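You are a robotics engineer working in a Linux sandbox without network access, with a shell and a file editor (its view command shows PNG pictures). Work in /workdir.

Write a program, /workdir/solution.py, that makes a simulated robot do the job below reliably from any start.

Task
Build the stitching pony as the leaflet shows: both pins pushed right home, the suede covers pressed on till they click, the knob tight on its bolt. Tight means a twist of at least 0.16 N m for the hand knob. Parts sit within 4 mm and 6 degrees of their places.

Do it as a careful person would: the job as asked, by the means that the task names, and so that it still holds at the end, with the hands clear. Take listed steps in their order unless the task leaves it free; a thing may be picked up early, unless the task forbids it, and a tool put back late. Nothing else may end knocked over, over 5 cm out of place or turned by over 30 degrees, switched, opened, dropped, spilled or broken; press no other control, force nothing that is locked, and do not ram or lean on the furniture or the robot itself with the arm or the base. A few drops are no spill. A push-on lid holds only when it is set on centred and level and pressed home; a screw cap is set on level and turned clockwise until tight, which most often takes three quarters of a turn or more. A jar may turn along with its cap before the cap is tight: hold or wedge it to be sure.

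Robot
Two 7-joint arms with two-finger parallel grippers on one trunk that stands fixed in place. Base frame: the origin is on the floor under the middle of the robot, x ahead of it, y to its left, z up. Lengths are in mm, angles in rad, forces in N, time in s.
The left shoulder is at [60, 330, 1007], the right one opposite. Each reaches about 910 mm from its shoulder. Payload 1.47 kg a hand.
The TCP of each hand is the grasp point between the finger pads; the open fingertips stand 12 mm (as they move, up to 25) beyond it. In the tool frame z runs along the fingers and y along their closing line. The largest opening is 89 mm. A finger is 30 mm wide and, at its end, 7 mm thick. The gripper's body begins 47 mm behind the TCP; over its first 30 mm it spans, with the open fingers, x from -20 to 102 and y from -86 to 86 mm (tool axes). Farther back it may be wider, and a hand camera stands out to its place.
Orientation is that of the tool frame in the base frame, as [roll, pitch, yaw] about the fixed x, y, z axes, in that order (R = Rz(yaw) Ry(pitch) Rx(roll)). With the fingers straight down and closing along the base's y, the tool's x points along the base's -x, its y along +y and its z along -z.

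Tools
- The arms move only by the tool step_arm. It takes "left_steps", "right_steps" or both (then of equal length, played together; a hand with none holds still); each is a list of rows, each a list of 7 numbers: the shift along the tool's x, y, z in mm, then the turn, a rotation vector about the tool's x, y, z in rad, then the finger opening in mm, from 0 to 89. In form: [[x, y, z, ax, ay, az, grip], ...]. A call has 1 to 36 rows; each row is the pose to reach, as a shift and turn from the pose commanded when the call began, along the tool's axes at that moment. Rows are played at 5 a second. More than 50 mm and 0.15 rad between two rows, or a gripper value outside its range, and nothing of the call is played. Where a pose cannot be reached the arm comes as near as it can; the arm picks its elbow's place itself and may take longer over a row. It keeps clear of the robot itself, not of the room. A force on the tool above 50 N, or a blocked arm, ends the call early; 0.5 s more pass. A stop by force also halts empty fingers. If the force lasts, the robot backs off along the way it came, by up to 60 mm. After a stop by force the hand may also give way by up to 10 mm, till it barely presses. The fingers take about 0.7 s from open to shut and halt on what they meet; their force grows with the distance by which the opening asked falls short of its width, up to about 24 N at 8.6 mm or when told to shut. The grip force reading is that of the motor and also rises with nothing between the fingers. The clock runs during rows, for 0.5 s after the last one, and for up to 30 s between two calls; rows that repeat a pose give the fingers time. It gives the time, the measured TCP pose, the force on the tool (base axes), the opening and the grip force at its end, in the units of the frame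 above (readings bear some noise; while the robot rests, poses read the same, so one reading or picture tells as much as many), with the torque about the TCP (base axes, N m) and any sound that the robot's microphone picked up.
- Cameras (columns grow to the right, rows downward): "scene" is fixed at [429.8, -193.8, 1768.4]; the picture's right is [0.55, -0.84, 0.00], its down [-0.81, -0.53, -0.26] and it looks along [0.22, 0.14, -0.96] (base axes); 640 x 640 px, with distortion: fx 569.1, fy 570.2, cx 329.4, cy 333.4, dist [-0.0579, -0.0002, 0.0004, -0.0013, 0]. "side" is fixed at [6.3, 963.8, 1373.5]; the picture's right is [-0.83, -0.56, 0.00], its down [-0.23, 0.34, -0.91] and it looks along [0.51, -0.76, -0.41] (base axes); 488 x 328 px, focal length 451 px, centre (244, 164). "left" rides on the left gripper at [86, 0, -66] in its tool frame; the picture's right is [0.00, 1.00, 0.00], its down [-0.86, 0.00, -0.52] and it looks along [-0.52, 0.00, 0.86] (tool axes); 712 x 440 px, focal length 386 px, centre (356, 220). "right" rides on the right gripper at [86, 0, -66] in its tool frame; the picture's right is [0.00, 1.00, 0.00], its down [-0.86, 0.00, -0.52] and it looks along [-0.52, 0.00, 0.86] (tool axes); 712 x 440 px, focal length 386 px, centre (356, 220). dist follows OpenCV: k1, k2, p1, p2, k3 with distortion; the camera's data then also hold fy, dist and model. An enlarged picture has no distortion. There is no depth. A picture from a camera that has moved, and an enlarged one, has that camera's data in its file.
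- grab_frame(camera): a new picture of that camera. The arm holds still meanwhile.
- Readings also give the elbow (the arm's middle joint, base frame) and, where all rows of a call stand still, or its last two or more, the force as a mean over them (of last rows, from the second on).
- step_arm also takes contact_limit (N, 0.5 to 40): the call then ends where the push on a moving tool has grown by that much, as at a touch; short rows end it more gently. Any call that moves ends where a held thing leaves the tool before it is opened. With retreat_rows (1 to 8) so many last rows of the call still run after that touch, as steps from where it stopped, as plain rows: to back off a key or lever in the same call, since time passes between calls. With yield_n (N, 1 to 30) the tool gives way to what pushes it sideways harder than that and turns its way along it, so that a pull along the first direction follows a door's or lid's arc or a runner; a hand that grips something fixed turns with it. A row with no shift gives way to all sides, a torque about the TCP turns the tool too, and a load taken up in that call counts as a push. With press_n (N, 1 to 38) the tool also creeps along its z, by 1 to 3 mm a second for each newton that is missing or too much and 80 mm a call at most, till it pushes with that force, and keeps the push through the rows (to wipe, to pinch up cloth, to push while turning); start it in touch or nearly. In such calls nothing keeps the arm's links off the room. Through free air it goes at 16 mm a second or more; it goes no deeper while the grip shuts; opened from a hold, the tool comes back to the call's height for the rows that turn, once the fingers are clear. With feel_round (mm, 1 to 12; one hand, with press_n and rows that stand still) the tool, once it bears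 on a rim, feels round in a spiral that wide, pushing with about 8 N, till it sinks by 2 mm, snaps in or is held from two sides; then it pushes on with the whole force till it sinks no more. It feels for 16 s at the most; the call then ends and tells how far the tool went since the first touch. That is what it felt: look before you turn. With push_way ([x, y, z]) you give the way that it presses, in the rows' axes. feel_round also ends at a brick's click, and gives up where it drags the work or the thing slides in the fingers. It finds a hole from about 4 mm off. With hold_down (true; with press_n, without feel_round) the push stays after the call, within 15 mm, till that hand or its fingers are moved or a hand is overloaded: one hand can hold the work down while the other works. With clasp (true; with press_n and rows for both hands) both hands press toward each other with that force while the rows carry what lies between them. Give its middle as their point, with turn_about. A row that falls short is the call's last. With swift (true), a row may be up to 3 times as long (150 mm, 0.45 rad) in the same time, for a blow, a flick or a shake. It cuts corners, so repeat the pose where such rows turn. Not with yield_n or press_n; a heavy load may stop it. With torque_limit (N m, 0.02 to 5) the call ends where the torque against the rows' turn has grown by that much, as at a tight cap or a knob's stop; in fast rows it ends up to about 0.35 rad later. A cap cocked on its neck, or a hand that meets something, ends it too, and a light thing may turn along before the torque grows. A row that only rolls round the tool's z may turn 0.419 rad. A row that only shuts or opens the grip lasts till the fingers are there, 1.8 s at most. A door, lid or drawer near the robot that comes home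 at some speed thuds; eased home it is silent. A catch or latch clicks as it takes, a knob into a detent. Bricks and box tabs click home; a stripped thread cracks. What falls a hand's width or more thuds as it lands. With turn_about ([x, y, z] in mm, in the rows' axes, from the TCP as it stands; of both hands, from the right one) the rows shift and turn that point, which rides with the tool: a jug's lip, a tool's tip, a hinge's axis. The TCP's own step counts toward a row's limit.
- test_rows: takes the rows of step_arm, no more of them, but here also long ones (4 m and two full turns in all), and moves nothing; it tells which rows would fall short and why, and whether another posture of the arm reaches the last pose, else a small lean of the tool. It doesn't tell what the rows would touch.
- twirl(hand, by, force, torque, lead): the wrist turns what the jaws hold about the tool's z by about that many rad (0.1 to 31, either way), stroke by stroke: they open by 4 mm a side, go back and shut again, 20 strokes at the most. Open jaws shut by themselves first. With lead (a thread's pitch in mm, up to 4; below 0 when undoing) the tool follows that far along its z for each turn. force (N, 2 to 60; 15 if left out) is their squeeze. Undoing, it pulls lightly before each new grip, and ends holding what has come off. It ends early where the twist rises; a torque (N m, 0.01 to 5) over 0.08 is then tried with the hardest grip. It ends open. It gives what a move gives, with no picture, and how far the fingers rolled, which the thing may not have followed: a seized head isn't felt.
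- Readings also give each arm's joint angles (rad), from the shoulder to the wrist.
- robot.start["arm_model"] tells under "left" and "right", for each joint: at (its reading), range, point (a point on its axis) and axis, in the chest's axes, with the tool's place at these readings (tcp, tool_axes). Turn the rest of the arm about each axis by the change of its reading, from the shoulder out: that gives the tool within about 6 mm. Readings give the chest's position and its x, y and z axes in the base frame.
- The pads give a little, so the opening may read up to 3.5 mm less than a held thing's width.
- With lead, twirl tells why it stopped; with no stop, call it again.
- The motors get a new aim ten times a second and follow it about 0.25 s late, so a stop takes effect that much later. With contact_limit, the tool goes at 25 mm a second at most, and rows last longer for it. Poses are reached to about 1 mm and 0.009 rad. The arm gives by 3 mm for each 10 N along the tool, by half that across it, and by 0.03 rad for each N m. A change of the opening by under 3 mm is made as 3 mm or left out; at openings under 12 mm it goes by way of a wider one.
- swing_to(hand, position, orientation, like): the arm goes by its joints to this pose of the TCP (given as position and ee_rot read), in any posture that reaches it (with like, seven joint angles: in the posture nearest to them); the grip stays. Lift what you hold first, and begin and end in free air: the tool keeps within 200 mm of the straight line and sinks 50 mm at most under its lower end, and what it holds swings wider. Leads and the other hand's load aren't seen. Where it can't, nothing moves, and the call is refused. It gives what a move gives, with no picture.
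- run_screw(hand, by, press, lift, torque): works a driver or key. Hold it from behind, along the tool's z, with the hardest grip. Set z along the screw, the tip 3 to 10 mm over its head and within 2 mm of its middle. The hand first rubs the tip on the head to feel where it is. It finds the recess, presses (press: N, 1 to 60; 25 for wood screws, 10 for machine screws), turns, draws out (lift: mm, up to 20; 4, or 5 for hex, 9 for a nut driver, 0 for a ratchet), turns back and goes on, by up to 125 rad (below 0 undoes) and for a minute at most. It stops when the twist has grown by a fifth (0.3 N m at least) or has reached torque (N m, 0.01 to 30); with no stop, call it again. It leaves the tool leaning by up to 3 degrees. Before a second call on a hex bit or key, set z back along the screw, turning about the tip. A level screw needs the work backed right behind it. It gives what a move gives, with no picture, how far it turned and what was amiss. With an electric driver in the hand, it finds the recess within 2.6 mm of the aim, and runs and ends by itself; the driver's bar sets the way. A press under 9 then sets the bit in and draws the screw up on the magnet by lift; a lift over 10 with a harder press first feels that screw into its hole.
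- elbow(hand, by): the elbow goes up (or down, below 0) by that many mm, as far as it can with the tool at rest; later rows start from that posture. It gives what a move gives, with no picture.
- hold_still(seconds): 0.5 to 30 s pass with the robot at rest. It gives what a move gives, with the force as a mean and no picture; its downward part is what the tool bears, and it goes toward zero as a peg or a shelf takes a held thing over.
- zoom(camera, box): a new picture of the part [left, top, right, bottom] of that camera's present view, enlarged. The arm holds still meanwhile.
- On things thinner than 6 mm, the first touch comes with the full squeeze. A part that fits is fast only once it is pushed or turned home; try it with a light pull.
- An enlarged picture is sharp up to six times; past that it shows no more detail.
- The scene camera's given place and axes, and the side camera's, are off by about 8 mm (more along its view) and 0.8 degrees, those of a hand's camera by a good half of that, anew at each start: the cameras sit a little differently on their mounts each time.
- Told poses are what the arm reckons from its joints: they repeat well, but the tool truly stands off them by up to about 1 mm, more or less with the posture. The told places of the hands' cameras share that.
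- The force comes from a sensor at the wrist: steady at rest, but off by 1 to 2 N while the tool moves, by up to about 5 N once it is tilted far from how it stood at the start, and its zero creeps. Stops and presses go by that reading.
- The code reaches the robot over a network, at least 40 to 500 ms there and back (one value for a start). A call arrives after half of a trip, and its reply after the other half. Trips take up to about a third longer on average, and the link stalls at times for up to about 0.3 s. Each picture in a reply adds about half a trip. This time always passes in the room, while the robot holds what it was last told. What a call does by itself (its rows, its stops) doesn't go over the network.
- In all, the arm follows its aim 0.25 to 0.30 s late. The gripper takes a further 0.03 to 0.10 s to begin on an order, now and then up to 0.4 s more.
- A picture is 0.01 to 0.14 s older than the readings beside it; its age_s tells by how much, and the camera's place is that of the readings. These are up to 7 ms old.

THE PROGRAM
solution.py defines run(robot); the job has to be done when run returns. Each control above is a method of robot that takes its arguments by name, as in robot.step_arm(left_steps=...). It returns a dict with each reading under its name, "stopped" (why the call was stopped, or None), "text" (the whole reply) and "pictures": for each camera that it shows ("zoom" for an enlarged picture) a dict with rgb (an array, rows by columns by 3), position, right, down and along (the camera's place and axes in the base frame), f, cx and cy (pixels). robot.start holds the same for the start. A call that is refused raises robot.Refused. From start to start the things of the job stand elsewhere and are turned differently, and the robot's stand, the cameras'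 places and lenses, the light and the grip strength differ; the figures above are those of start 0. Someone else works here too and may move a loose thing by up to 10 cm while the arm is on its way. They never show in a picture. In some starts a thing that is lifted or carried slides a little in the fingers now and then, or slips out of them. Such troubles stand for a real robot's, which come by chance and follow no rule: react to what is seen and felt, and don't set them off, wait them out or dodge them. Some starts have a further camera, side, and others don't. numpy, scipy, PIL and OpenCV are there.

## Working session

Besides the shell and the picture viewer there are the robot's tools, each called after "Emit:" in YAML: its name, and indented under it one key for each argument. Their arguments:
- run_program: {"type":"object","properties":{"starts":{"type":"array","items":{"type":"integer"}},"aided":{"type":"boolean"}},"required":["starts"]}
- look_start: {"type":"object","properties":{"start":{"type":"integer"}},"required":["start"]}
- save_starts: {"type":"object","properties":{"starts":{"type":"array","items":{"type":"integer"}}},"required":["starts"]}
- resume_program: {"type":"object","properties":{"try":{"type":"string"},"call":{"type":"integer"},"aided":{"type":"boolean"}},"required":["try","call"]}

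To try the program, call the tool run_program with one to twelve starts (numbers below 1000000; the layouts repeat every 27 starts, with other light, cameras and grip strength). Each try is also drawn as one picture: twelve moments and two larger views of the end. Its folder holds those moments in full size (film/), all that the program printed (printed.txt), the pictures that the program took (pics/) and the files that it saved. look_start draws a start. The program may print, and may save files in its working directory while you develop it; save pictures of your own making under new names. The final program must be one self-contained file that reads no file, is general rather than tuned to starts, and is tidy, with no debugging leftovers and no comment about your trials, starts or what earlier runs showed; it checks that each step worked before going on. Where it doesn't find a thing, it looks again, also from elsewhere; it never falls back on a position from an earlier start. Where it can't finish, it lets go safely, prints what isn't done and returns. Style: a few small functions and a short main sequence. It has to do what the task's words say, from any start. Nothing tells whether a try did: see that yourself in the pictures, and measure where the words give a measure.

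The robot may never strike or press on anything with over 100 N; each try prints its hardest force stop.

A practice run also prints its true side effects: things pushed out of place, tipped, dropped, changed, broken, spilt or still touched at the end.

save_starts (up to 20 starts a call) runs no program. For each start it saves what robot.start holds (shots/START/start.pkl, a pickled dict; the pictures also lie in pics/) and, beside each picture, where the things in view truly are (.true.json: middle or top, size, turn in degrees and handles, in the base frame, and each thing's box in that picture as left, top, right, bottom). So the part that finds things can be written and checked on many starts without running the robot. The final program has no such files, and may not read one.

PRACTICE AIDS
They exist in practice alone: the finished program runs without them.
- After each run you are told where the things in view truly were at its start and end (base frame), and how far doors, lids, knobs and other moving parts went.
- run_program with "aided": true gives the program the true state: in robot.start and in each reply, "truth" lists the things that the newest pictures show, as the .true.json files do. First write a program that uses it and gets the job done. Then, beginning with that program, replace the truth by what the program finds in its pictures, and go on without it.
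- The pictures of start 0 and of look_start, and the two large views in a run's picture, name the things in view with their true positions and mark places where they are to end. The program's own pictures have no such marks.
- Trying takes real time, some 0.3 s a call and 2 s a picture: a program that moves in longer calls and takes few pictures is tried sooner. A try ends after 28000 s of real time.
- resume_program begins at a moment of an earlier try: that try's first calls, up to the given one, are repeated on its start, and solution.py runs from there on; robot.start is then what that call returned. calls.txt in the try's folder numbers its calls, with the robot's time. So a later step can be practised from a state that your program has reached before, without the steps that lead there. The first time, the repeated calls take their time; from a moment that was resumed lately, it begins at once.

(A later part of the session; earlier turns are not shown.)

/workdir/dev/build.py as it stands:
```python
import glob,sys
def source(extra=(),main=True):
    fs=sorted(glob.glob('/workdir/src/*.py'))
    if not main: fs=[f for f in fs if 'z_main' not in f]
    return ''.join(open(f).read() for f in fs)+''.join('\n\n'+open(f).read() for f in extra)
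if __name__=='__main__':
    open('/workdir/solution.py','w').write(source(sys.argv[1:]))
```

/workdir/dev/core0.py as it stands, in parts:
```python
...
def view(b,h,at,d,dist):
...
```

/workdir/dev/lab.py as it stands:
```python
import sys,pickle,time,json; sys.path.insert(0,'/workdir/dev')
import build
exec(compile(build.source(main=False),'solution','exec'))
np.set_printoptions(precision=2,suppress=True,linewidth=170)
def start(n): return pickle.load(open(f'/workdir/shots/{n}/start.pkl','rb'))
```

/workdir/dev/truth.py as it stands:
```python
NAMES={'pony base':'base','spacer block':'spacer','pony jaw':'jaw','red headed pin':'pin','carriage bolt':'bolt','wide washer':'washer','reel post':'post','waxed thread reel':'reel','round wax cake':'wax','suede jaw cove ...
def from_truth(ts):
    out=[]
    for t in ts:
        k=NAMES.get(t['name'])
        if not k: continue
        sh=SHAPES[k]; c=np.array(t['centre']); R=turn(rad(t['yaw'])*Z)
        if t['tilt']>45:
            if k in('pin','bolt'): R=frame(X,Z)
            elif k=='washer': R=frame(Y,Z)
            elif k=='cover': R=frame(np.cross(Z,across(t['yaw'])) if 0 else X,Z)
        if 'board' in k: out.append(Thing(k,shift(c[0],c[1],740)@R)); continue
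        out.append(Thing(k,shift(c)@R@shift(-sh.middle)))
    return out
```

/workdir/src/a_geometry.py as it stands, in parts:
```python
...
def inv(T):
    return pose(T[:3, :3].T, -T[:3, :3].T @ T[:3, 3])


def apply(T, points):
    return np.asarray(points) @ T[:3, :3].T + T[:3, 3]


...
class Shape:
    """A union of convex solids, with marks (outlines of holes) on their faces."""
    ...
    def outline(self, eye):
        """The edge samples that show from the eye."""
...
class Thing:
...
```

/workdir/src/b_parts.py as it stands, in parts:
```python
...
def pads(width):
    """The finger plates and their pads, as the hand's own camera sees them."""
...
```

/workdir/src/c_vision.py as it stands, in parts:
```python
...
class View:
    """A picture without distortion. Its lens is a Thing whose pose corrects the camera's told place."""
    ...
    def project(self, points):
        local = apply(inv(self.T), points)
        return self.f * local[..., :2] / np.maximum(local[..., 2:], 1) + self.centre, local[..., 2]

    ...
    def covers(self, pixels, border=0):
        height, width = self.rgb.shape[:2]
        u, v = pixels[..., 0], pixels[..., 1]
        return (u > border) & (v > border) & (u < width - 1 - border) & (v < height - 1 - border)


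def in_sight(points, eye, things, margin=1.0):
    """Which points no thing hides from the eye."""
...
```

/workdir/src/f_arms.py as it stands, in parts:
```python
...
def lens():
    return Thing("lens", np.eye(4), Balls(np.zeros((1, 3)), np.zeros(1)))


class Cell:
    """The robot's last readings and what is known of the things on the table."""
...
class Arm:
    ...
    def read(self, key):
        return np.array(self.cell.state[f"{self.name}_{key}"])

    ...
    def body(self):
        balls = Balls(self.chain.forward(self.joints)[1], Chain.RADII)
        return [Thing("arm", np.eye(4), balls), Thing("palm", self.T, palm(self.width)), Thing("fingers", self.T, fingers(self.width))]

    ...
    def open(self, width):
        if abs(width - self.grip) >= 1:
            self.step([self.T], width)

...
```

View /tmp/m.png

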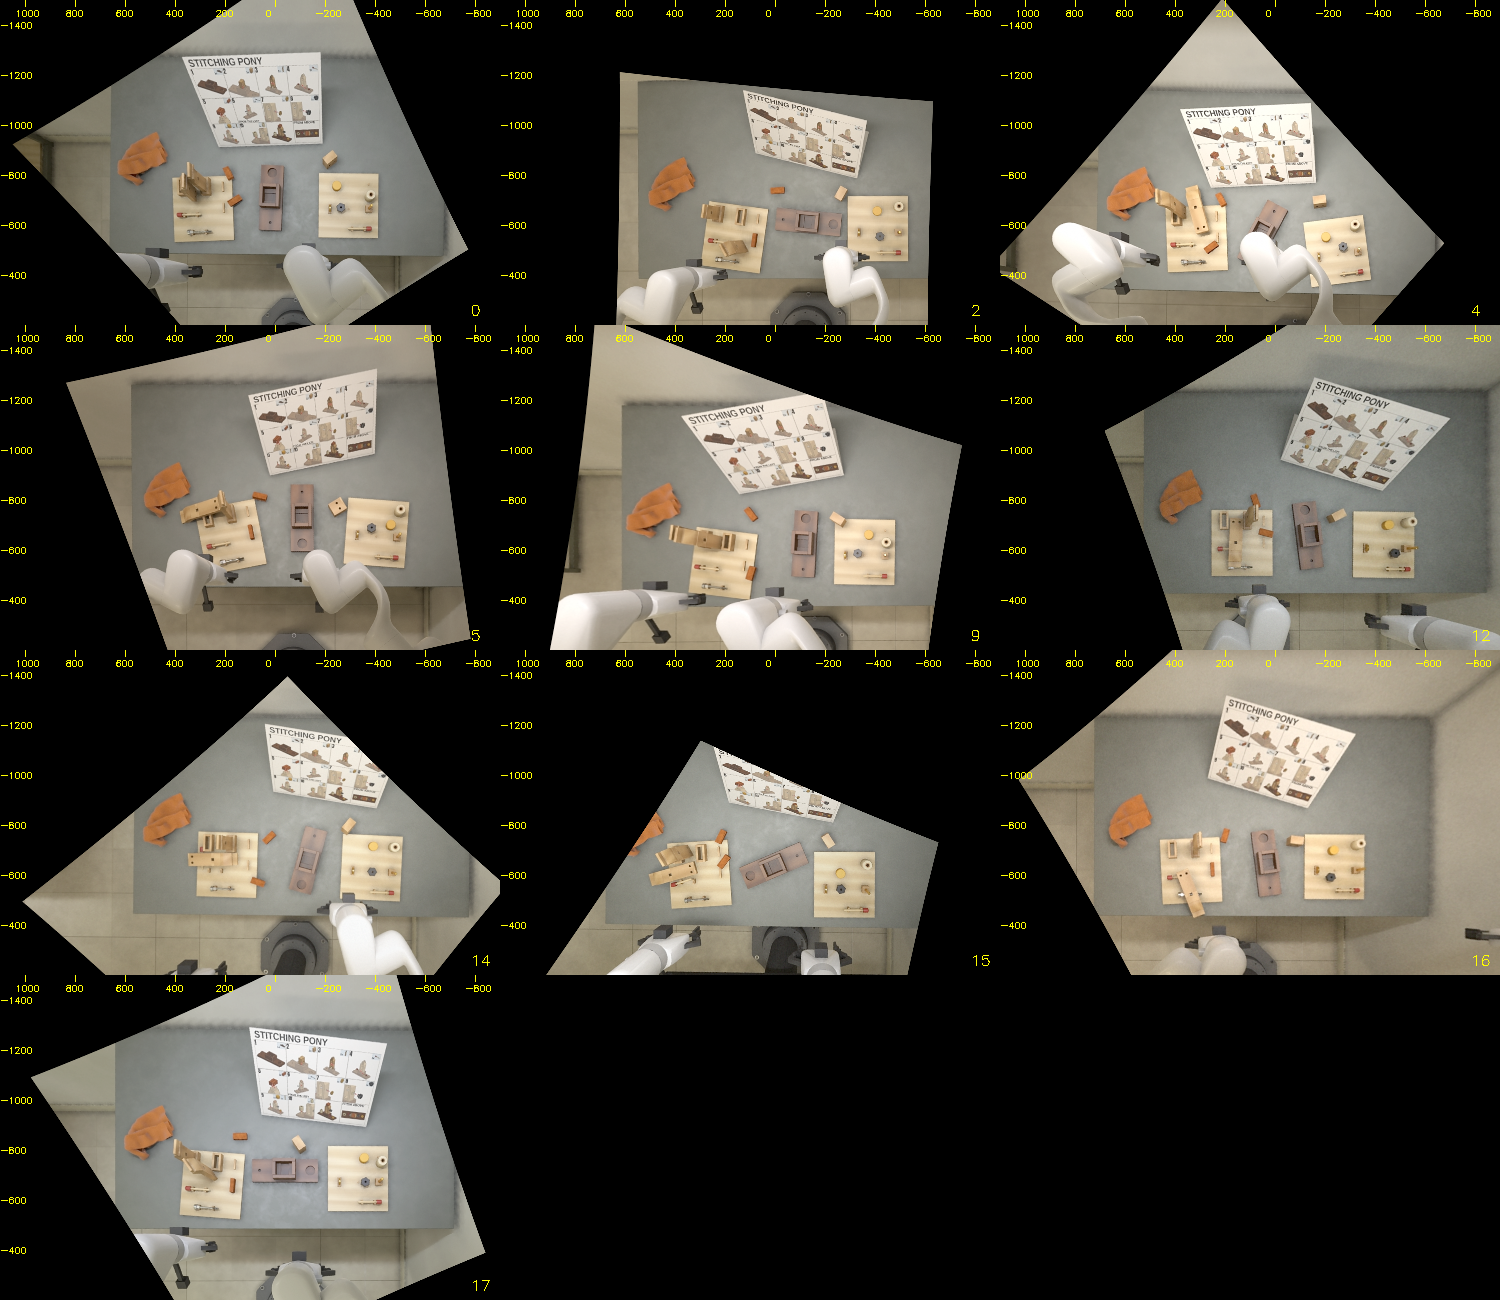

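Emit:
run_program:
  starts: [6,7,8,9,10,11,12,13,14,15,16,18]
  aided: true

```text
start 6: the program ran to its end; ended at 66 s after 33 calls; force stops 0; side effects: none; picture: runs/026_start6/film.png
truly, at the start (base frame, mm): pony base middle [678.0, -162.0, 769.0], turned -52.0 degrees; spacer block middle [798.0, -337.0, 768.0], turned 46.0 degrees; pony jaw middle [557.0, 240.0, 762.0], turned -90.0 degrees; red headed pin middle [598.0, 272.0, 752.0], turned 175.0 degrees; pony jaw middle [720.0, 113.0, 844.0], turned -90.0 degrees; red headed pin middle [540.0, -483.0, 765.0], turned 178.0 degrees; carriage bolt middle [540.0, 149.0, 765.0], turned 117.0 degrees; wide washer middle [620.0, -365.0, 763.0], turned -180.0 degrees; reel post middle [620.0, -520.0, 784.0], turned 90.0 degrees; waxed thread reel middle [720.0, -520.0, 772.0], turned 90.0 degrees; round wax cake middle [710.0, -401.0, 762.0], turned -142.0 degrees; suede jaw cover middle [716.0, 1.0, 747.0], turned 83.0 degrees; suede jaw cover middle [569.0, 28.0, 756.0], turned -30.0 degrees; hand knob middle [587.0, -448.0, 762.0], turned 58.0 degrees; jaw board middle [635.0, 140.0, 758.0], turned -90.0 degrees
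truly, at the end (base frame, mm): pony base middle [678.0, -162.0, 769.0], turned -52.0 degrees; spacer block middle [798.0, -337.0, 768.0], turned 46.0 degrees; pony jaw middle [557.0, 240.0, 762.0], turned -90.0 degrees; red headed pin middle [598.0, 272.0, 752.0], turned 175.0 degrees; pony jaw middle [720.0, 113.0, 844.0], turned -90.0 degrees; red headed pin middle [540.0, -483.0, 765.0], turned 178.0 degrees; carriage bolt middle [540.0, 149.0, 765.0], turned 117.0 degrees; wide washer middle [620.0, -365.0, 763.0], turned -180.0 degrees; reel post middle [620.0, -520.0, 784.0], turned 90.0 degrees; waxed thread reel middle [720.0, -520.0, 772.0], turned 90.0 degrees; round wax cake middle [710.0, -401.0, 762.0], turned -142.0 degrees; suede jaw cover middle [716.0, 1.0, 747.0], turned 83.0 degrees; suede jaw cover middle [569.0, 28.0, 756.0], turned -30.0 degrees; hand knob middle [587.0, -448.0, 762.0], turned 58.0 degrees

start 7: the program ran to its end; ended at 67 s after 33 calls; force stops 0; side effects: none; picture: runs/026_start7/film.png
truly, at the start (base frame, mm): pony base middle [656.0, -114.0, 769.0], turned -166.0 degrees; spacer block middle [695.0, 26.0, 768.0], turned 54.0 degrees; pony jaw middle [435.0, 211.0, 755.0], turned -23.0 degrees; red headed pin middle [561.0, 322.0, 766.0], turned 92.0 degrees; pony jaw middle [607.0, 301.0, 844.0], turned -19.0 degrees; red headed pin middle [493.0, -383.0, 765.0], turned 179.0 degrees; carriage bolt middle [474.0, 167.0, 755.0], turned -155.0 degrees; wide washer middle [571.0, -263.0, 763.0], turned -179.0 degrees; reel post middle [574.0, -418.0, 784.0], turned 91.0 degrees; waxed thread reel middle [674.0, -416.0, 772.0], turned 91.0 degrees; round wax cake middle [672.0, -336.0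, 762.0], turned 91.0 degrees; suede jaw cover middle [699.0, 100.0, 753.0], turned -90.0 degrees; suede jaw cover middle [515.0, 156.0, 762.0], turned 175.0 degrees; hand knob middle [599.0, -345.0, 762.0], turned 143.0 degrees; jaw board middle [585.0, 240.0, 758.0], turned -90.0 degrees; pony parts board middle [587.0, -338.0, 754.0], turned -89.0 degrees
truly, at the end (base frame, mm): pony base middle [656.0, -114.0, 769.0], turned -166.0 degrees; spacer block middle [695.0, 26.0, 768.0], turned 54.0 degrees; pony jaw middle [435.0, 211.0, 755.0], turned -23.0 degrees; red headed pin middle [561.0, 322.0, 766.0], turned 92.0 degrees; pony jaw middle [607.0, 301.0, 844.0], turned -19.0 degrees; red headed pin middle [493.0, -383.0, 765.0], turned 179.0 degrees; carriage bolt middle [474.0, 167.0, 755.0], turned -155.0 degrees; wide washer middle [571.0, -263.0, 763.0], turned -179.0 degrees; reel post middle [574.0, -418.0, 784.0], turned 91.0 degrees; waxed thread reel middle [674.0, -416.0, 772.0], turned 91.0 degrees; round wax cake middle [672.0, -336.0, 762.0], turned 91.0 degrees; suede jaw cover middle [699.0, 100.0, 753.0], turned -90.0 degrees; suede jaw cover middle [515.0, 156.0, 762.0], turned 175.0 degrees; hand knob middle [599.0, -345.0, 762.0], turned 143.0 degrees

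start 8: the program ran to its end; ended at 62 s after 33 calls; force stops 0; side effects: none; picture: runs/026_start8/film.png
truly, at the start (base frame, mm): pony base middle [610.0, -43.0, 769.0], turned -11.0 degrees; spacer block middle [698.0, -224.0, 777.0], turned -17.0 degrees; pony jaw middle [664.0, 327.0, 844.0], turned -83.0 degrees; red headed pin middle [557.0, 298.0, 765.0], turned -175.0 degrees; pony jaw middle [604.0, 304.0, 758.0], turned 99.0 degrees; red headed pin middle [491.0, -382.0, 765.0], turned 178.0 degrees; carriage bolt middle [492.0, 251.0, 765.0], turned 59.0 degrees; wide washer middle [571.0, -264.0, 763.0], turned -180.0 degrees; reel post middle [571.0, -419.0, 784.0], turned 90.0 degrees; waxed thread reel middle [671.0, -419.0, 772.0], turned 90.0 degrees; round wax cake middle [671.0, -339.0, 762.0], turned 90.0 degrees; suede jaw cover middle [745.0, 151.0, 752.0], turned -11.0 degrees; suede jaw cover middle [599.0, 169.0, 761.0], turned -83.0 degrees; hand knob middle [592.0, -368.0, 762.0], turned -137.0 degrees; jaw board middle [588.0, 254.0, 758.0], turned -83.0 degrees; pony parts board middle [586.0, -339.0, 754.0], turned -90.0 degrees
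truly, at the end (base frame, mm): pony base middle [610.0, -43.0, 769.0], turned -11.0 degrees; spacer block middle [698.0, -224.0, 777.0], turned -17.0 degrees; pony jaw middle [664.0, 327.0, 844.0], turned -83.0 degrees; red headed pin middle [557.0, 298.0, 765.0], turned -175.0 degrees; pony jaw middle [604.0, 304.0, 758.0], turned 99.0 degrees; red headed pin middle [491.0, -382.0, 765.0], turned 178.0 degrees; carriage bolt middle [492.0, 251.0, 765.0], turned 59.0 degrees; wide washer middle [571.0, -264.0, 763.0], turned -180.0 degrees; reel post middle [571.0, -419.0, 784.0], turned 90.0 degrees; waxed thread reel middle [671.0, -419.0, 772.0], turned 90.0 degrees; round wax cake middle [671.0, -339.0, 762.0], turned 90.0 degrees; suede jaw cover middle [745.0, 151.0, 752.0], turned -11.0 degrees; suede jaw cover middle [599.0, 169.0, 761.0], turned -83.0 degrees; hand knob middle [592.0, -368.0, 762.0], turned -137.0 degrees

start 9: the program ran to its end; ended at 67 s after 33 calls; force stops 0; side effects: none; picture: runs/026_start9/film.png
truly, at the start (base frame, mm): pony base middle [633.0, -145.0, 769.0], turned -3.0 degrees; spacer block middle [723.0, -280.0, 777.0], turned 147.0 degrees; pony jaw middle [650.0, 232.0, 844.0], turned -97.0 degrees; red headed pin middle [539.0, 228.0, 765.0], turned 171.0 degrees; pony jaw middle [639.0, 194.0, 843.0], turned 81.0 degrees; red headed pin middle [506.0, -422.0, 765.0], turned 177.0 degrees; carriage bolt middle [464.0, 198.0, 765.0], turned 38.0 degrees; wide washer middle [588.0, -305.0, 763.0], turned 179.0 degrees; reel post middle [585.0, -460.0, 784.0], turned 89.0 degrees; waxed thread reel middle [635.0, -465.0, 772.0], turned -62.0 degrees; round wax cake middle [667.0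, -397.0, 762.0], turned -58.0 degrees; suede jaw cover middle [751.0, 68.0, 747.0], turned -53.0 degrees; suede jaw cover middle [518.0, 64.0, 756.0], turned -103.0 degrees; hand knob middle [594.0, -354.0, 762.0], turned -130.0 degrees; jaw board middle [558.0, 177.0, 758.0], turned -97.0 degrees; pony parts board middle [602.0, -380.0, 754.0], turned -91.0 degrees
truly, at the end (base frame, mm): pony base middle [633.0, -145.0, 769.0], turned -3.0 degrees; spacer block middle [723.0, -280.0, 777.0], turned 147.0 degrees; pony jaw middle [650.0, 232.0, 844.0], turned -97.0 degrees; red headed pin middle [539.0, 228.0, 765.0], turned 171.0 degrees; pony jaw middle [639.0, 194.0, 843.0], turned 81.0 degrees; red headed pin middle [506.0, -422.0, 765.0], turned 177.0 degrees; carriage bolt middle [464.0, 198.0, 765.0], turned 38.0 degrees; wide washer middle [588.0, -305.0, 763.0], turned 179.0 degrees; reel post middle [585.0, -460.0, 784.0], turned 89.0 degrees; waxed thread reel middle [635.0, -465.0, 772.0], turned -62.0 degrees; round wax cake middle [667.0, -397.0, 762.0], turned -58.0 degrees; suede jaw cover middle [751.0, 68.0, 747.0], turned -53.0 degrees; suede jaw cover middle [518.0, 64.0, 756.0], turned -103.0 degrees; hand knob middle [594.0, -354.0, 762.0], turned -130.0 degrees

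start 10: the program ran to its end; ended at 63 s after 33 calls; force stops 0; side effects: none; picture: runs/026_start10/film.png
truly, at the start (base frame, mm): pony base middle [706.0, -23.0, 769.0], turned -157.0 degrees; spacer block middle [842.0, -200.0, 768.0], turned -92.0 degrees; pony jaw middle [595.0, 168.0, 757.0], turned 54.0 degrees; red headed pin middle [647.0, 349.0, 765.0], turned 176.0 degrees; pony jaw middle [753.0, 270.0, 844.0], turned -93.0 degrees; red headed pin middle [590.0, -333.0, 765.0], turned 178.0 degrees; carriage bolt middle [575.0, 314.0, 765.0], turned -15.0 degrees; wide washer middle [670.0, -215.0, 763.0], turned -180.0 degrees; reel post middle [670.0, -370.0, 784.0], turned 90.0 degrees; waxed thread reel middle [715.0, -359.0, 772.0], turned 19.0 degrees; round wax cake middle [637.0, -332.0, 762.0], turned 2.0 degrees; suede jaw cover middle [791.0, 167.0, 754.0], turned -92.0 degrees; suede jaw cover middle [599.0, 250.0, 756.0], turned -39.0 degrees; hand knob middle [712.0, -294.0, 762.0], turned 60.0 degrees; jaw board middle [670.0, 300.0, 758.0], turned -92.0 degrees
truly, at the end (base frame, mm): pony base middle [706.0, -23.0, 769.0], turned -157.0 degrees; spacer block middle [842.0, -200.0, 768.0], turned -92.0 degrees; pony jaw middle [595.0, 168.0, 757.0], turned 54.0 degrees; red headed pin middle [647.0, 349.0, 765.0], turned 176.0 degrees; pony jaw middle [753.0, 270.0, 844.0], turned -93.0 degrees; red headed pin middle [590.0, -333.0, 765.0], turned 178.0 degrees; carriage bolt middle [575.0, 314.0, 765.0], turned -15.0 degrees; wide washer middle [670.0, -215.0, 763.0], turned -180.0 degrees; reel post middle [670.0, -370.0, 784.0], turned 90.0 degrees; waxed thread reel middle [715.0, -359.0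, 772.0], turned 19.0 degrees; round wax cake middle [637.0, -332.0, 762.0], turned 2.0 degrees; suede jaw cover middle [791.0, 167.0, 754.0], turned -92.0 degrees; suede jaw cover middle [599.0, 250.0, 756.0], turned -39.0 degrees; hand knob middle [712.0, -294.0, 762.0], turned 60.0 degrees

start 11: the program ran to its end; ended at 64 s after 33 calls; force stops 0; side effects: none; picture: runs/026_start11/film.png
truly, at the start (base frame, mm): pony base middle [670.0, -127.0, 769.0], turned -38.0 degrees; spacer block middle [763.0, -308.0, 768.0], turned -98.0 degrees; pony jaw middle [721.0, 307.0, 753.0], turned -18.0 degrees; red headed pin middle [567.0, 317.0, 753.0], turned -65.0 degrees; pony jaw middle [631.0, 196.0, 844.0], turned -18.0 degrees; red headed pin middle [490.0, -433.0, 765.0], turned 178.0 degrees; carriage bolt middle [509.0, 211.0, 765.0], turned -22.0 degrees; wide washer middle [570.0, -315.0, 763.0], turned -180.0 degrees; reel post middle [570.0, -470.0, 784.0], turned 90.0 degrees; waxed thread reel middle [656.0, -378.0, 772.0], turned 180.0 degrees; round wax cake middle [611.0, -450.0, 762.0], turned -70.0 degrees; suede jaw cover middle [744.0, 91.0, 753.0], turned -3.0 degrees; suede jaw cover middle [608.0, 72.0, 755.0], turned -93.0 degrees; hand knob middle [582.0, -356.0, 762.0], turned -175.0 degrees; jaw board middle [604.0, 198.0, 758.0], turned -93.0 degrees; pony parts board middle [585.0, -390.0, 754.0], turned -90.0 degrees
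truly, at the end (base frame, mm): pony base middle [670.0, -127.0, 769.0], turned -38.0 degrees; spacer block middle [763.0, -308.0, 768.0], turned -98.0 degrees; pony jaw middle [721.0, 307.0, 753.0], turned -18.0 degrees; red headed pin middle [567.0, 317.0, 753.0], turned -65.0 degrees; pony jaw middle [631.0, 196.0, 844.0], turned -18.0 degrees; red headed pin middle [490.0, -433.0, 765.0], turned 178.0 degrees; carriage bolt middle [509.0, 211.0, 765.0], turned -22.0 degrees; wide washer middle [570.0, -315.0, 763.0], turned -180.0 degrees; reel post middle [570.0, -470.0, 784.0], turned 90.0 degrees; waxed thread reel middle [656.0, -378.0, 772.0], turned 180.0 degrees; round wax cake middle [611.0, -450.0, 762.0], turned -70.0 degrees; suede jaw cover middle [744.0, 91.0, 753.0], turned -3.0 degrees; suede jaw cover middle [608.0, 72.0, 755.0], turned -93.0 degrees; hand knob middle [582.0, -356.0, 762.0], turned -175.0 degrees; pony parts board middle [585.0, -390.0, 754.0], turned -90.0 degrees

start 12: the program ran to its end; ended at 66 s after 33 calls; force stops 0; side effects: none; picture: runs/026_start12/film.png
truly, at the start (base frame, mm): pony base middle [663.0, -117.0, 769.0], turned 7.0 degrees; spacer block middle [736.0, -221.0, 768.0], turned -153.0 degrees; pony jaw middle [634.0, 166.0, 769.0], turned 177.0 degrees; red headed pin middle [611.0, 189.0, 765.0], turned 0.0 degrees; pony jaw middle [720.0, 113.0, 844.0], turned -90.0 degrees; red headed pin middle [531.0, -458.0, 765.0], turned 177.0 degrees; carriage bolt middle [540.0, 149.0, 765.0], turned 135.0 degrees; wide washer middle [613.0, -341.0, 763.0], turned 180.0 degrees; reel post middle [611.0, -496.0, 784.0], turned 89.0 degrees; waxed thread reel middle [711.0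, -498.0, 772.0], turned 89.0 degrees; round wax cake middle [702.0, -423.0, 762.0], turned -23.0 degrees; suede jaw cover middle [799.0, 86.0, 747.0], turned 108.0 degrees; suede jaw cover middle [673.0, 47.0, 756.0], turned 164.0 degrees; hand knob middle [592.0, -446.0, 762.0], turned 75.0 degrees; jaw board middle [635.0, 140.0, 758.0], turned -90.0 degrees; pony parts board middle [627.0, -416.0, 754.0], turned -91.0 degrees
truly, at the end (base frame, mm): pony base middle [663.0, -117.0, 769.0], turned 7.0 degrees; spacer block middle [736.0, -221.0, 768.0], turned -153.0 degrees; pony jaw middle [634.0, 166.0, 769.0], turned 177.0 degrees; red headed pin middle [611.0, 189.0, 765.0], turned 0.0 degrees; pony jaw middle [720.0, 113.0, 844.0], turned -90.0 degrees; red headed pin middle [531.0, -458.0, 765.0], turned 177.0 degrees; carriage bolt middle [540.0, 149.0, 765.0], turned 135.0 degrees; wide washer middle [613.0, -341.0, 763.0], turned 180.0 degrees; reel post middle [611.0, -496.0, 784.0], turned 89.0 degrees; waxed thread reel middle [711.0, -498.0, 772.0], turned 89.0 degrees; round wax cake middle [702.0, -423.0, 762.0], turned -23.0 degrees; suede jaw cover middle [799.0, 86.0, 747.0], turned 108.0 degrees; suede jaw cover middle [673.0, 47.0, 756.0], turned 164.0 degrees; hand knob middle [592.0, -446.0, 762.0], turned 75.0 degrees

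start 13: the program ran to its end; ended at 58 s after 33 calls; force stops 0; side effects: none; picture: runs/026_start13/film.png
truly, at the start (base frame, mm): pony base middle [605.0, 61.0, 769.0], turned 177.0 degrees; spacer block middle [716.0, -78.0, 768.0], turned 56.0 degrees; pony jaw middle [701.0, 312.0, 753.0], turned 0.0 degrees; red headed pin middle [560.0, 338.0, 765.0], turned 178.0 degrees; pony jaw middle [565.0, 254.0, 844.0], turned -62.0 degrees; red headed pin middle [471.0, -332.0, 765.0], turned 176.0 degrees; carriage bolt middle [490.0, 299.0, 765.0], turned -112.0 degrees; wide washer middle [555.0, -217.0, 763.0], turned 178.0 degrees; reel post middle [549.0, -372.0, 784.0], turned 88.0 degrees; waxed thread reel middle [594.0, -374.0, 772.0], turned 124.0 degrees; round wax cake middle [654.0, -260.0, 762.0], turned 12.0 degrees; suede jaw cover middle [728.0, 205.0, 754.0], turned 0.0 degrees; suede jaw cover middle [527.0, 185.0, 756.0], turned 33.0 degrees; hand knob middle [588.0, -301.0, 762.0], turned 106.0 degrees; pony parts board middle [567.0, -292.0, 754.0], turned -92.0 degrees; jaw board middle [585.0, 290.0, 758.0], turned -90.0 degrees
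truly, at the end (base frame, mm): pony base middle [605.0, 61.0, 769.0], turned 177.0 degrees; spacer block middle [716.0, -78.0, 768.0], turned 56.0 degrees; pony jaw middle [701.0, 312.0, 753.0], turned 0.0 degrees; red headed pin middle [560.0, 338.0, 765.0], turned 178.0 degrees; pony jaw middle [565.0, 254.0, 844.0], turned -62.0 degrees; red headed pin middle [471.0, -332.0, 765.0], turned 176.0 degrees; carriage bolt middle [490.0, 299.0, 765.0], turned -112.0 degrees; wide washer middle [555.0, -217.0, 763.0], turned 178.0 degrees; reel post middle [549.0, -372.0, 784.0], turned 88.0 degrees; waxed thread reel middle [594.0, -374.0, 772.0], turned 124.0 degrees; round wax cake middle [654.0, -260.0, 762.0], turned 12.0 degrees; suede jaw cover middle [728.0, 205.0, 754.0], turned 0.0 degrees; suede jaw cover middle [527.0, 185.0, 756.0], turned 33.0 degrees; hand knob middle [588.0, -301.0, 762.0], turned 106.0 degrees

start 14: the program ran to its end; ended at 69 s after 33 calls; force stops 0; side effects: none; picture: runs/026_start14/film.png
truly, at the start (base frame, mm): pony base middle [660.0, -129.0, 769.0], turned 166.0 degrees; spacer block middle [794.0, -287.0, 772.0], turned 51.0 degrees; pony jaw middle [661.0, 246.0, 763.0], turned -32.0 degrees; red headed pin middle [662.0, 293.0, 756.0], turned 145.0 degrees; pony jaw middle [723.0, 167.0, 844.0], turned -91.0 degrees; red headed pin middle [537.0, -422.0, 765.0], turned 176.0 degrees; carriage bolt middle [544.0, 207.0, 765.0], turned 37.0 degrees; wide washer middle [621.0, -307.0, 763.0], turned 178.0 degrees; reel post middle [615.0, -462.0, 784.0], turned 88.0 degrees; waxed thread reel middle [715.0, -466.0, 772.0], turned 88.0 degrees; round wax cake middle [718.0, -386.0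, 762.0], turned 88.0 degrees; suede jaw cover middle [749.0, 28.0, 747.0], turned 44.0 degrees; suede jaw cover middle [571.0, 70.0, 755.0], turned -91.0 degrees; hand knob middle [618.0, -382.0, 762.0], turned 88.0 degrees; pony parts board middle [633.0, -383.0, 754.0], turned -92.0 degrees; jaw board middle [639.0, 196.0, 758.0], turned -91.0 degrees
truly, at the end (base frame, mm): pony base middle [660.0, -129.0, 769.0], turned 166.0 degrees; spacer block middle [794.0, -287.0, 772.0], turned 51.0 degrees; pony jaw middle [661.0, 246.0, 763.0], turned -32.0 degrees; red headed pin middle [662.0, 293.0, 756.0], turned 145.0 degrees; pony jaw middle [723.0, 167.0, 844.0], turned -91.0 degrees; red headed pin middle [537.0, -422.0, 765.0], turned 176.0 degrees; carriage bolt middle [544.0, 207.0, 765.0], turned 37.0 degrees; wide washer middle [621.0, -307.0, 763.0], turned 178.0 degrees; reel post middle [615.0, -462.0, 784.0], turned 88.0 degrees; waxed thread reel middle [715.0, -466.0, 772.0], turned 88.0 degrees; round wax cake middle [718.0, -386.0, 762.0], turned 88.0 degrees; suede jaw cover middle [749.0, 28.0, 747.0], turned 44.0 degrees; suede jaw cover middle [571.0, 70.0, 755.0], turned -91.0 degrees; hand knob middle [618.0, -382.0, 762.0], turned 88.0 degrees

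start 15: the program ran to its end; ended at 61 s after 33 calls; force stops 0; side effects: none; picture: runs/026_start15/film.png
truly, at the start (base frame, mm): pony base middle [632.0, 5.0, 769.0], turned 114.0 degrees; spacer block middle [734.0, -204.0, 768.0], turned 123.0 degrees; pony jaw middle [681.0, 348.0, 844.0], turned 121.0 degrees; red headed pin middle [565.0, 361.0, 768.0], turned 58.0 degrees; pony jaw middle [593.0, 403.0, 753.0], turned 107.0 degrees; red headed pin middle [464.0, -318.0, 765.0], turned 179.0 degrees; carriage bolt middle [497.0, 302.0, 765.0], turned 37.0 degrees; wide washer middle [543.0, -200.0, 763.0], turned -179.0 degrees; reel post middle [544.0, -355.0, 784.0], turned 91.0 degrees; waxed thread reel middle [644.0, -354.0, 772.0], turned 91.0 degrees; round wax cake middle [606.0, -256.0, 762.0], turned -12.0 degrees; suede jaw cover middle [742.0, 214.0, 754.0], turned 4.0 degrees; suede jaw cover middle [645.0, 201.0, 756.0], turned -114.0 degrees; hand knob middle [546.0, -258.0, 762.0], turned 163.0 degrees; jaw board middle [592.0, 300.0, 758.0], turned -86.0 degrees; pony parts board middle [559.0, -274.0, 754.0], turned -89.0 degrees
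truly, at the end (base frame, mm): pony base middle [632.0, 5.0, 769.0], turned 114.0 degrees; spacer block middle [734.0, -204.0, 768.0], turned 123.0 degrees; pony jaw middle [681.0, 348.0, 844.0], turned 121.0 degrees; red headed pin middle [565.0, 361.0, 768.0], turned 58.0 degrees; pony jaw middle [593.0, 403.0, 753.0], turned 107.0 degrees; red headed pin middle [464.0, -318.0, 765.0], turned 179.0 degrees; carriage bolt middle [497.0, 302.0, 765.0], turned 37.0 degrees; wide washer middle [543.0, -200.0, 763.0], turned -179.0 degrees; reel post middle [544.0, -355.0, 784.0], turned 91.0 degrees; waxed thread reel middle [644.0, -354.0, 772.0], turned 91.0 degrees; round wax cake middle [606.0, -256.0, 762.0], turned -12.0 degrees; suede jaw cover middle [742.0, 214.0, 754.0], turned 4.0 degrees; suede jaw cover middle [645.0, 201.0, 756.0], turned -114.0 degrees; hand knob middle [546.0, -258.0, 762.0], turned 163.0 degrees

start 16: the program ran to its end; ended at 67 s after 33 calls; force stops 0; side effects: none; picture: runs/026_start16/film.png
truly, at the start (base frame, mm): pony base middle [648.0, 36.0, 769.0], turned 7.0 degrees; spacer block middle [732.0, -73.0, 768.0], turned 173.0 degrees; pony jaw middle [525.0, 337.0, 770.0], turned -178.0 degrees; red headed pin middle [590.0, 384.0, 765.0], turned 4.0 degrees; pony jaw middle [703.0, 314.0, 844.0], turned -87.0 degrees; red headed pin middle [540.0, -283.0, 765.0], turned 178.0 degrees; carriage bolt middle [522.0, 341.0, 765.0], turned -80.0 degrees; wide washer middle [620.0, -165.0, 763.0], turned -180.0 degrees; reel post middle [620.0, -320.0, 784.0], turned 90.0 degrees; waxed thread reel middle [720.0, -320.0, 772.0], turned 90.0 degrees; round wax cake middle [698.0, -227.0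, 762.0], turned -160.0 degrees; suede jaw cover middle [758.0, 200.0, 747.0], turned 74.0 degrees; suede jaw cover middle [621.0, 251.0, 761.0], turned -87.0 degrees; hand knob middle [591.0, -215.0, 762.0], turned -42.0 degrees; jaw board middle [617.0, 336.0, 758.0], turned -87.0 degrees
truly, at the end (base frame, mm): pony base middle [648.0, 36.0, 769.0], turned 7.0 degrees; spacer block middle [732.0, -73.0, 768.0], turned 173.0 degrees; pony jaw middle [525.0, 337.0, 770.0], turned -178.0 degrees; red headed pin middle [590.0, 384.0, 765.0], turned 4.0 degrees; pony jaw middle [703.0, 314.0, 844.0], turned -87.0 degrees; red headed pin middle [540.0, -283.0, 765.0], turned 178.0 degrees; carriage bolt middle [522.0, 341.0, 765.0], turned -80.0 degrees; wide washer middle [620.0, -165.0, 763.0], turned -180.0 degrees; reel post middle [620.0, -320.0, 784.0], turned 90.0 degrees; waxed thread reel middle [720.0, -320.0, 772.0], turned 90.0 degrees; round wax cake middle [698.0, -227.0, 762.0], turned -160.0 degrees; suede jaw cover middle [758.0, 200.0, 747.0], turned 74.0 degrees; suede jaw cover middle [621.0, 251.0, 761.0], turned -87.0 degrees; hand knob middle [591.0, -215.0, 762.0], turned -42.0 degrees

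start 18: the program ran to its end; ended at 63 s after 33 calls; force stops 0; side effects: none; picture: runs/026_start18/film.png
truly, at the start (base frame, mm): pony base middle [707.0, -165.0, 769.0], turned 99.0 degrees; spacer block middle [748.0, -359.0, 777.0], turned 62.0 degrees; pony jaw middle [763.0, 177.0, 774.0], turned 101.0 degrees; red headed pin middle [610.0, 188.0, 765.0], turned 178.0 degrees; pony jaw middle [486.0, 154.0, 754.0], turned -69.0 degrees; red headed pin middle [540.0, -483.0, 765.0], turned 178.0 degrees; carriage bolt middle [540.0, 149.0, 765.0], turned -32.0 degrees; wide washer middle [620.0, -365.0, 763.0], turned -180.0 degrees; reel post middle [620.0, -520.0, 784.0], turned 90.0 degrees; waxed thread reel middle [720.0, -520.0, 772.0], turned 90.0 degrees; round wax cake middle [685.0, -430.0, 762.0], turned 81.0 degrees; suede jaw cover middle [779.0, 29.0, 747.0], turned -14.0 degrees; suede jaw cover middle [626.0, 85.0, 756.0], turned 65.0 degrees; hand knob middle [617.0, -411.0, 762.0], turned 24.0 degrees; jaw board middle [635.0, 140.0, 758.0], turned -90.0 degrees; pony parts board middle [635.0, -440.0, 754.0], turned -90.0 degrees
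truly, at the end (base frame, mm): pony base middle [707.0, -165.0, 769.0], turned 99.0 degrees; spacer block middle [748.0, -359.0, 777.0], turned 62.0 degrees; pony jaw middle [763.0, 177.0, 774.0], turned 101.0 degrees; red headed pin middle [610.0, 188.0, 765.0], turned 178.0 degrees; pony jaw middle [486.0, 154.0, 754.0], turned -69.0 degrees; red headed pin middle [540.0, -483.0, 765.0], turned 178.0 degrees; carriage bolt middle [540.0, 149.0, 765.0], turned -32.0 degrees; wide washer middle [620.0, -365.0, 763.0], turned -180.0 degrees; reel post middle [620.0, -520.0, 784.0], turned 90.0 degrees; waxed thread reel middle [720.0, -520.0, 772.0], turned 90.0 degrees; round wax cake middle [685.0, -430.0, 762.0], turned 81.0 degrees; suede jaw cover middle [779.0, 29.0, 747.0], turned -14.0 degrees; suede jaw cover middle [626.0, 85.0, 756.0], turned 65.0 degrees; hand knob middle [617.0, -411.0, 762.0], turned 24.0 degrees
```

```bash
cat /tmp/load.txt
```

```text
05:46:58 0 291 0.05
05:47:08 0 289 0.04
05:47:18 3 344 0.12
05:47:28 9 470 0.10
05:47:38 12 589 0.08
05:47:48 12 639 0.07
05:47:58 12 653 0.13
05:48:08 12 653 0.19
05:48:18 12 666 0.16
05:48:28 12 626 0.14
05:48:38 15 662 0.27
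05:48:48 12 647 0.23
05:48:58 12 654 0.19
05:49:08 21 825 0.16
05:49:18 24 935 0.14
05:49:28 24 980 0.27
05:49:38 12 718 0.23
05:49:48 12 685 0.19
05:49:58 9 647 0.24
05:50:09 0 398 0.28
```

```bash
cd /workdir
cat > dev/sv.py <<'EOF'
exec(open('/workdir/dev/lab.py').read()); exec(open('/workdir/dev/truth.py').read())
import glob,types
SURVEYS={int(f.split('start')[1].split('/')[0]):f for f in sorted(glob.glob('/workdir/runs/*/survey.pkl'))}
def load(n):
    d=pickle.load(open(SURVEYS[n],'rb')); cell=Cell(types.SimpleNamespace(start=d['start'])); cell.scene=lens(); views=[]
    for x in d['data']:
        if x['tag']=='full': continue
        cell.state.update(x['state'])
        if x['cam']=='scene': v=View(x['pic'],cell.scene,cell.left.body()+cell.right.body())
        else:
            arm=getattr(cell,x['cam']); v=View(x['pic'],arm.lens,arm.body()[2:]+arm.other.body()); v.marks=[Thing("pads", arm.T, Shape(pads(float(arm.read("width")))))]
        v.cam,v.tag=x['cam'],x['tag']; views.append(v)
    return cell,views,d['truth']
def drawn(view,things,colour=(0,255,0),im=None):
    im=np.clip(255*(view.rgb/255.)**0.8,0,255).astype(np.uint8) if im is None else im
    for t in things:
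        P=apply(t.T,t.shape.outline(apply(inv(t.T),view.eye))[:,:3]); P=P[in_sight(P,view.eye,[o for o in things if o is not t])]
        uv,z=view.project(P)
        for u in uv[(z>20)&view.covers(uv)]: cv2.circle(im,(int(u[0]*16),int(u[1]*16)),9,colour,-1,cv2.LINE_AA,4)
    return im
def mont(ims,cols,w=660,out='/tmp/m.png'):
    ims=[cv2.resize(i,(w,int(i.shape[0]*w/i.shape[1])),interpolation=cv2.INTER_AREA if i.shape[1]>w else cv2.INTER_CUBIC) for i in ims]; rows=[]
    for k in range(0,len(ims),cols):
        r=ims[k:k+cols]; h=max(i.shape[0] for i in r); rows.append(np.hstack([np.pad(i,((0,h-i.shape[0]),(0,0),(0,0))) for i in r]+[np.zeros((h,w*(cols-len(r)),3),np.uint8)]))
    cv2.imwrite(out,np.vstack(rows)[...,::-1])
EOF
cat > /tmp/t.py <<'EOF'
exec(open('/workdir/dev/sv.py').read())
cell,views,truth=load(7)
mont([v.rgb for v in views[1:]],3,620)
EOF
python3 /tmp/t.py
```

```text
(no output)
```

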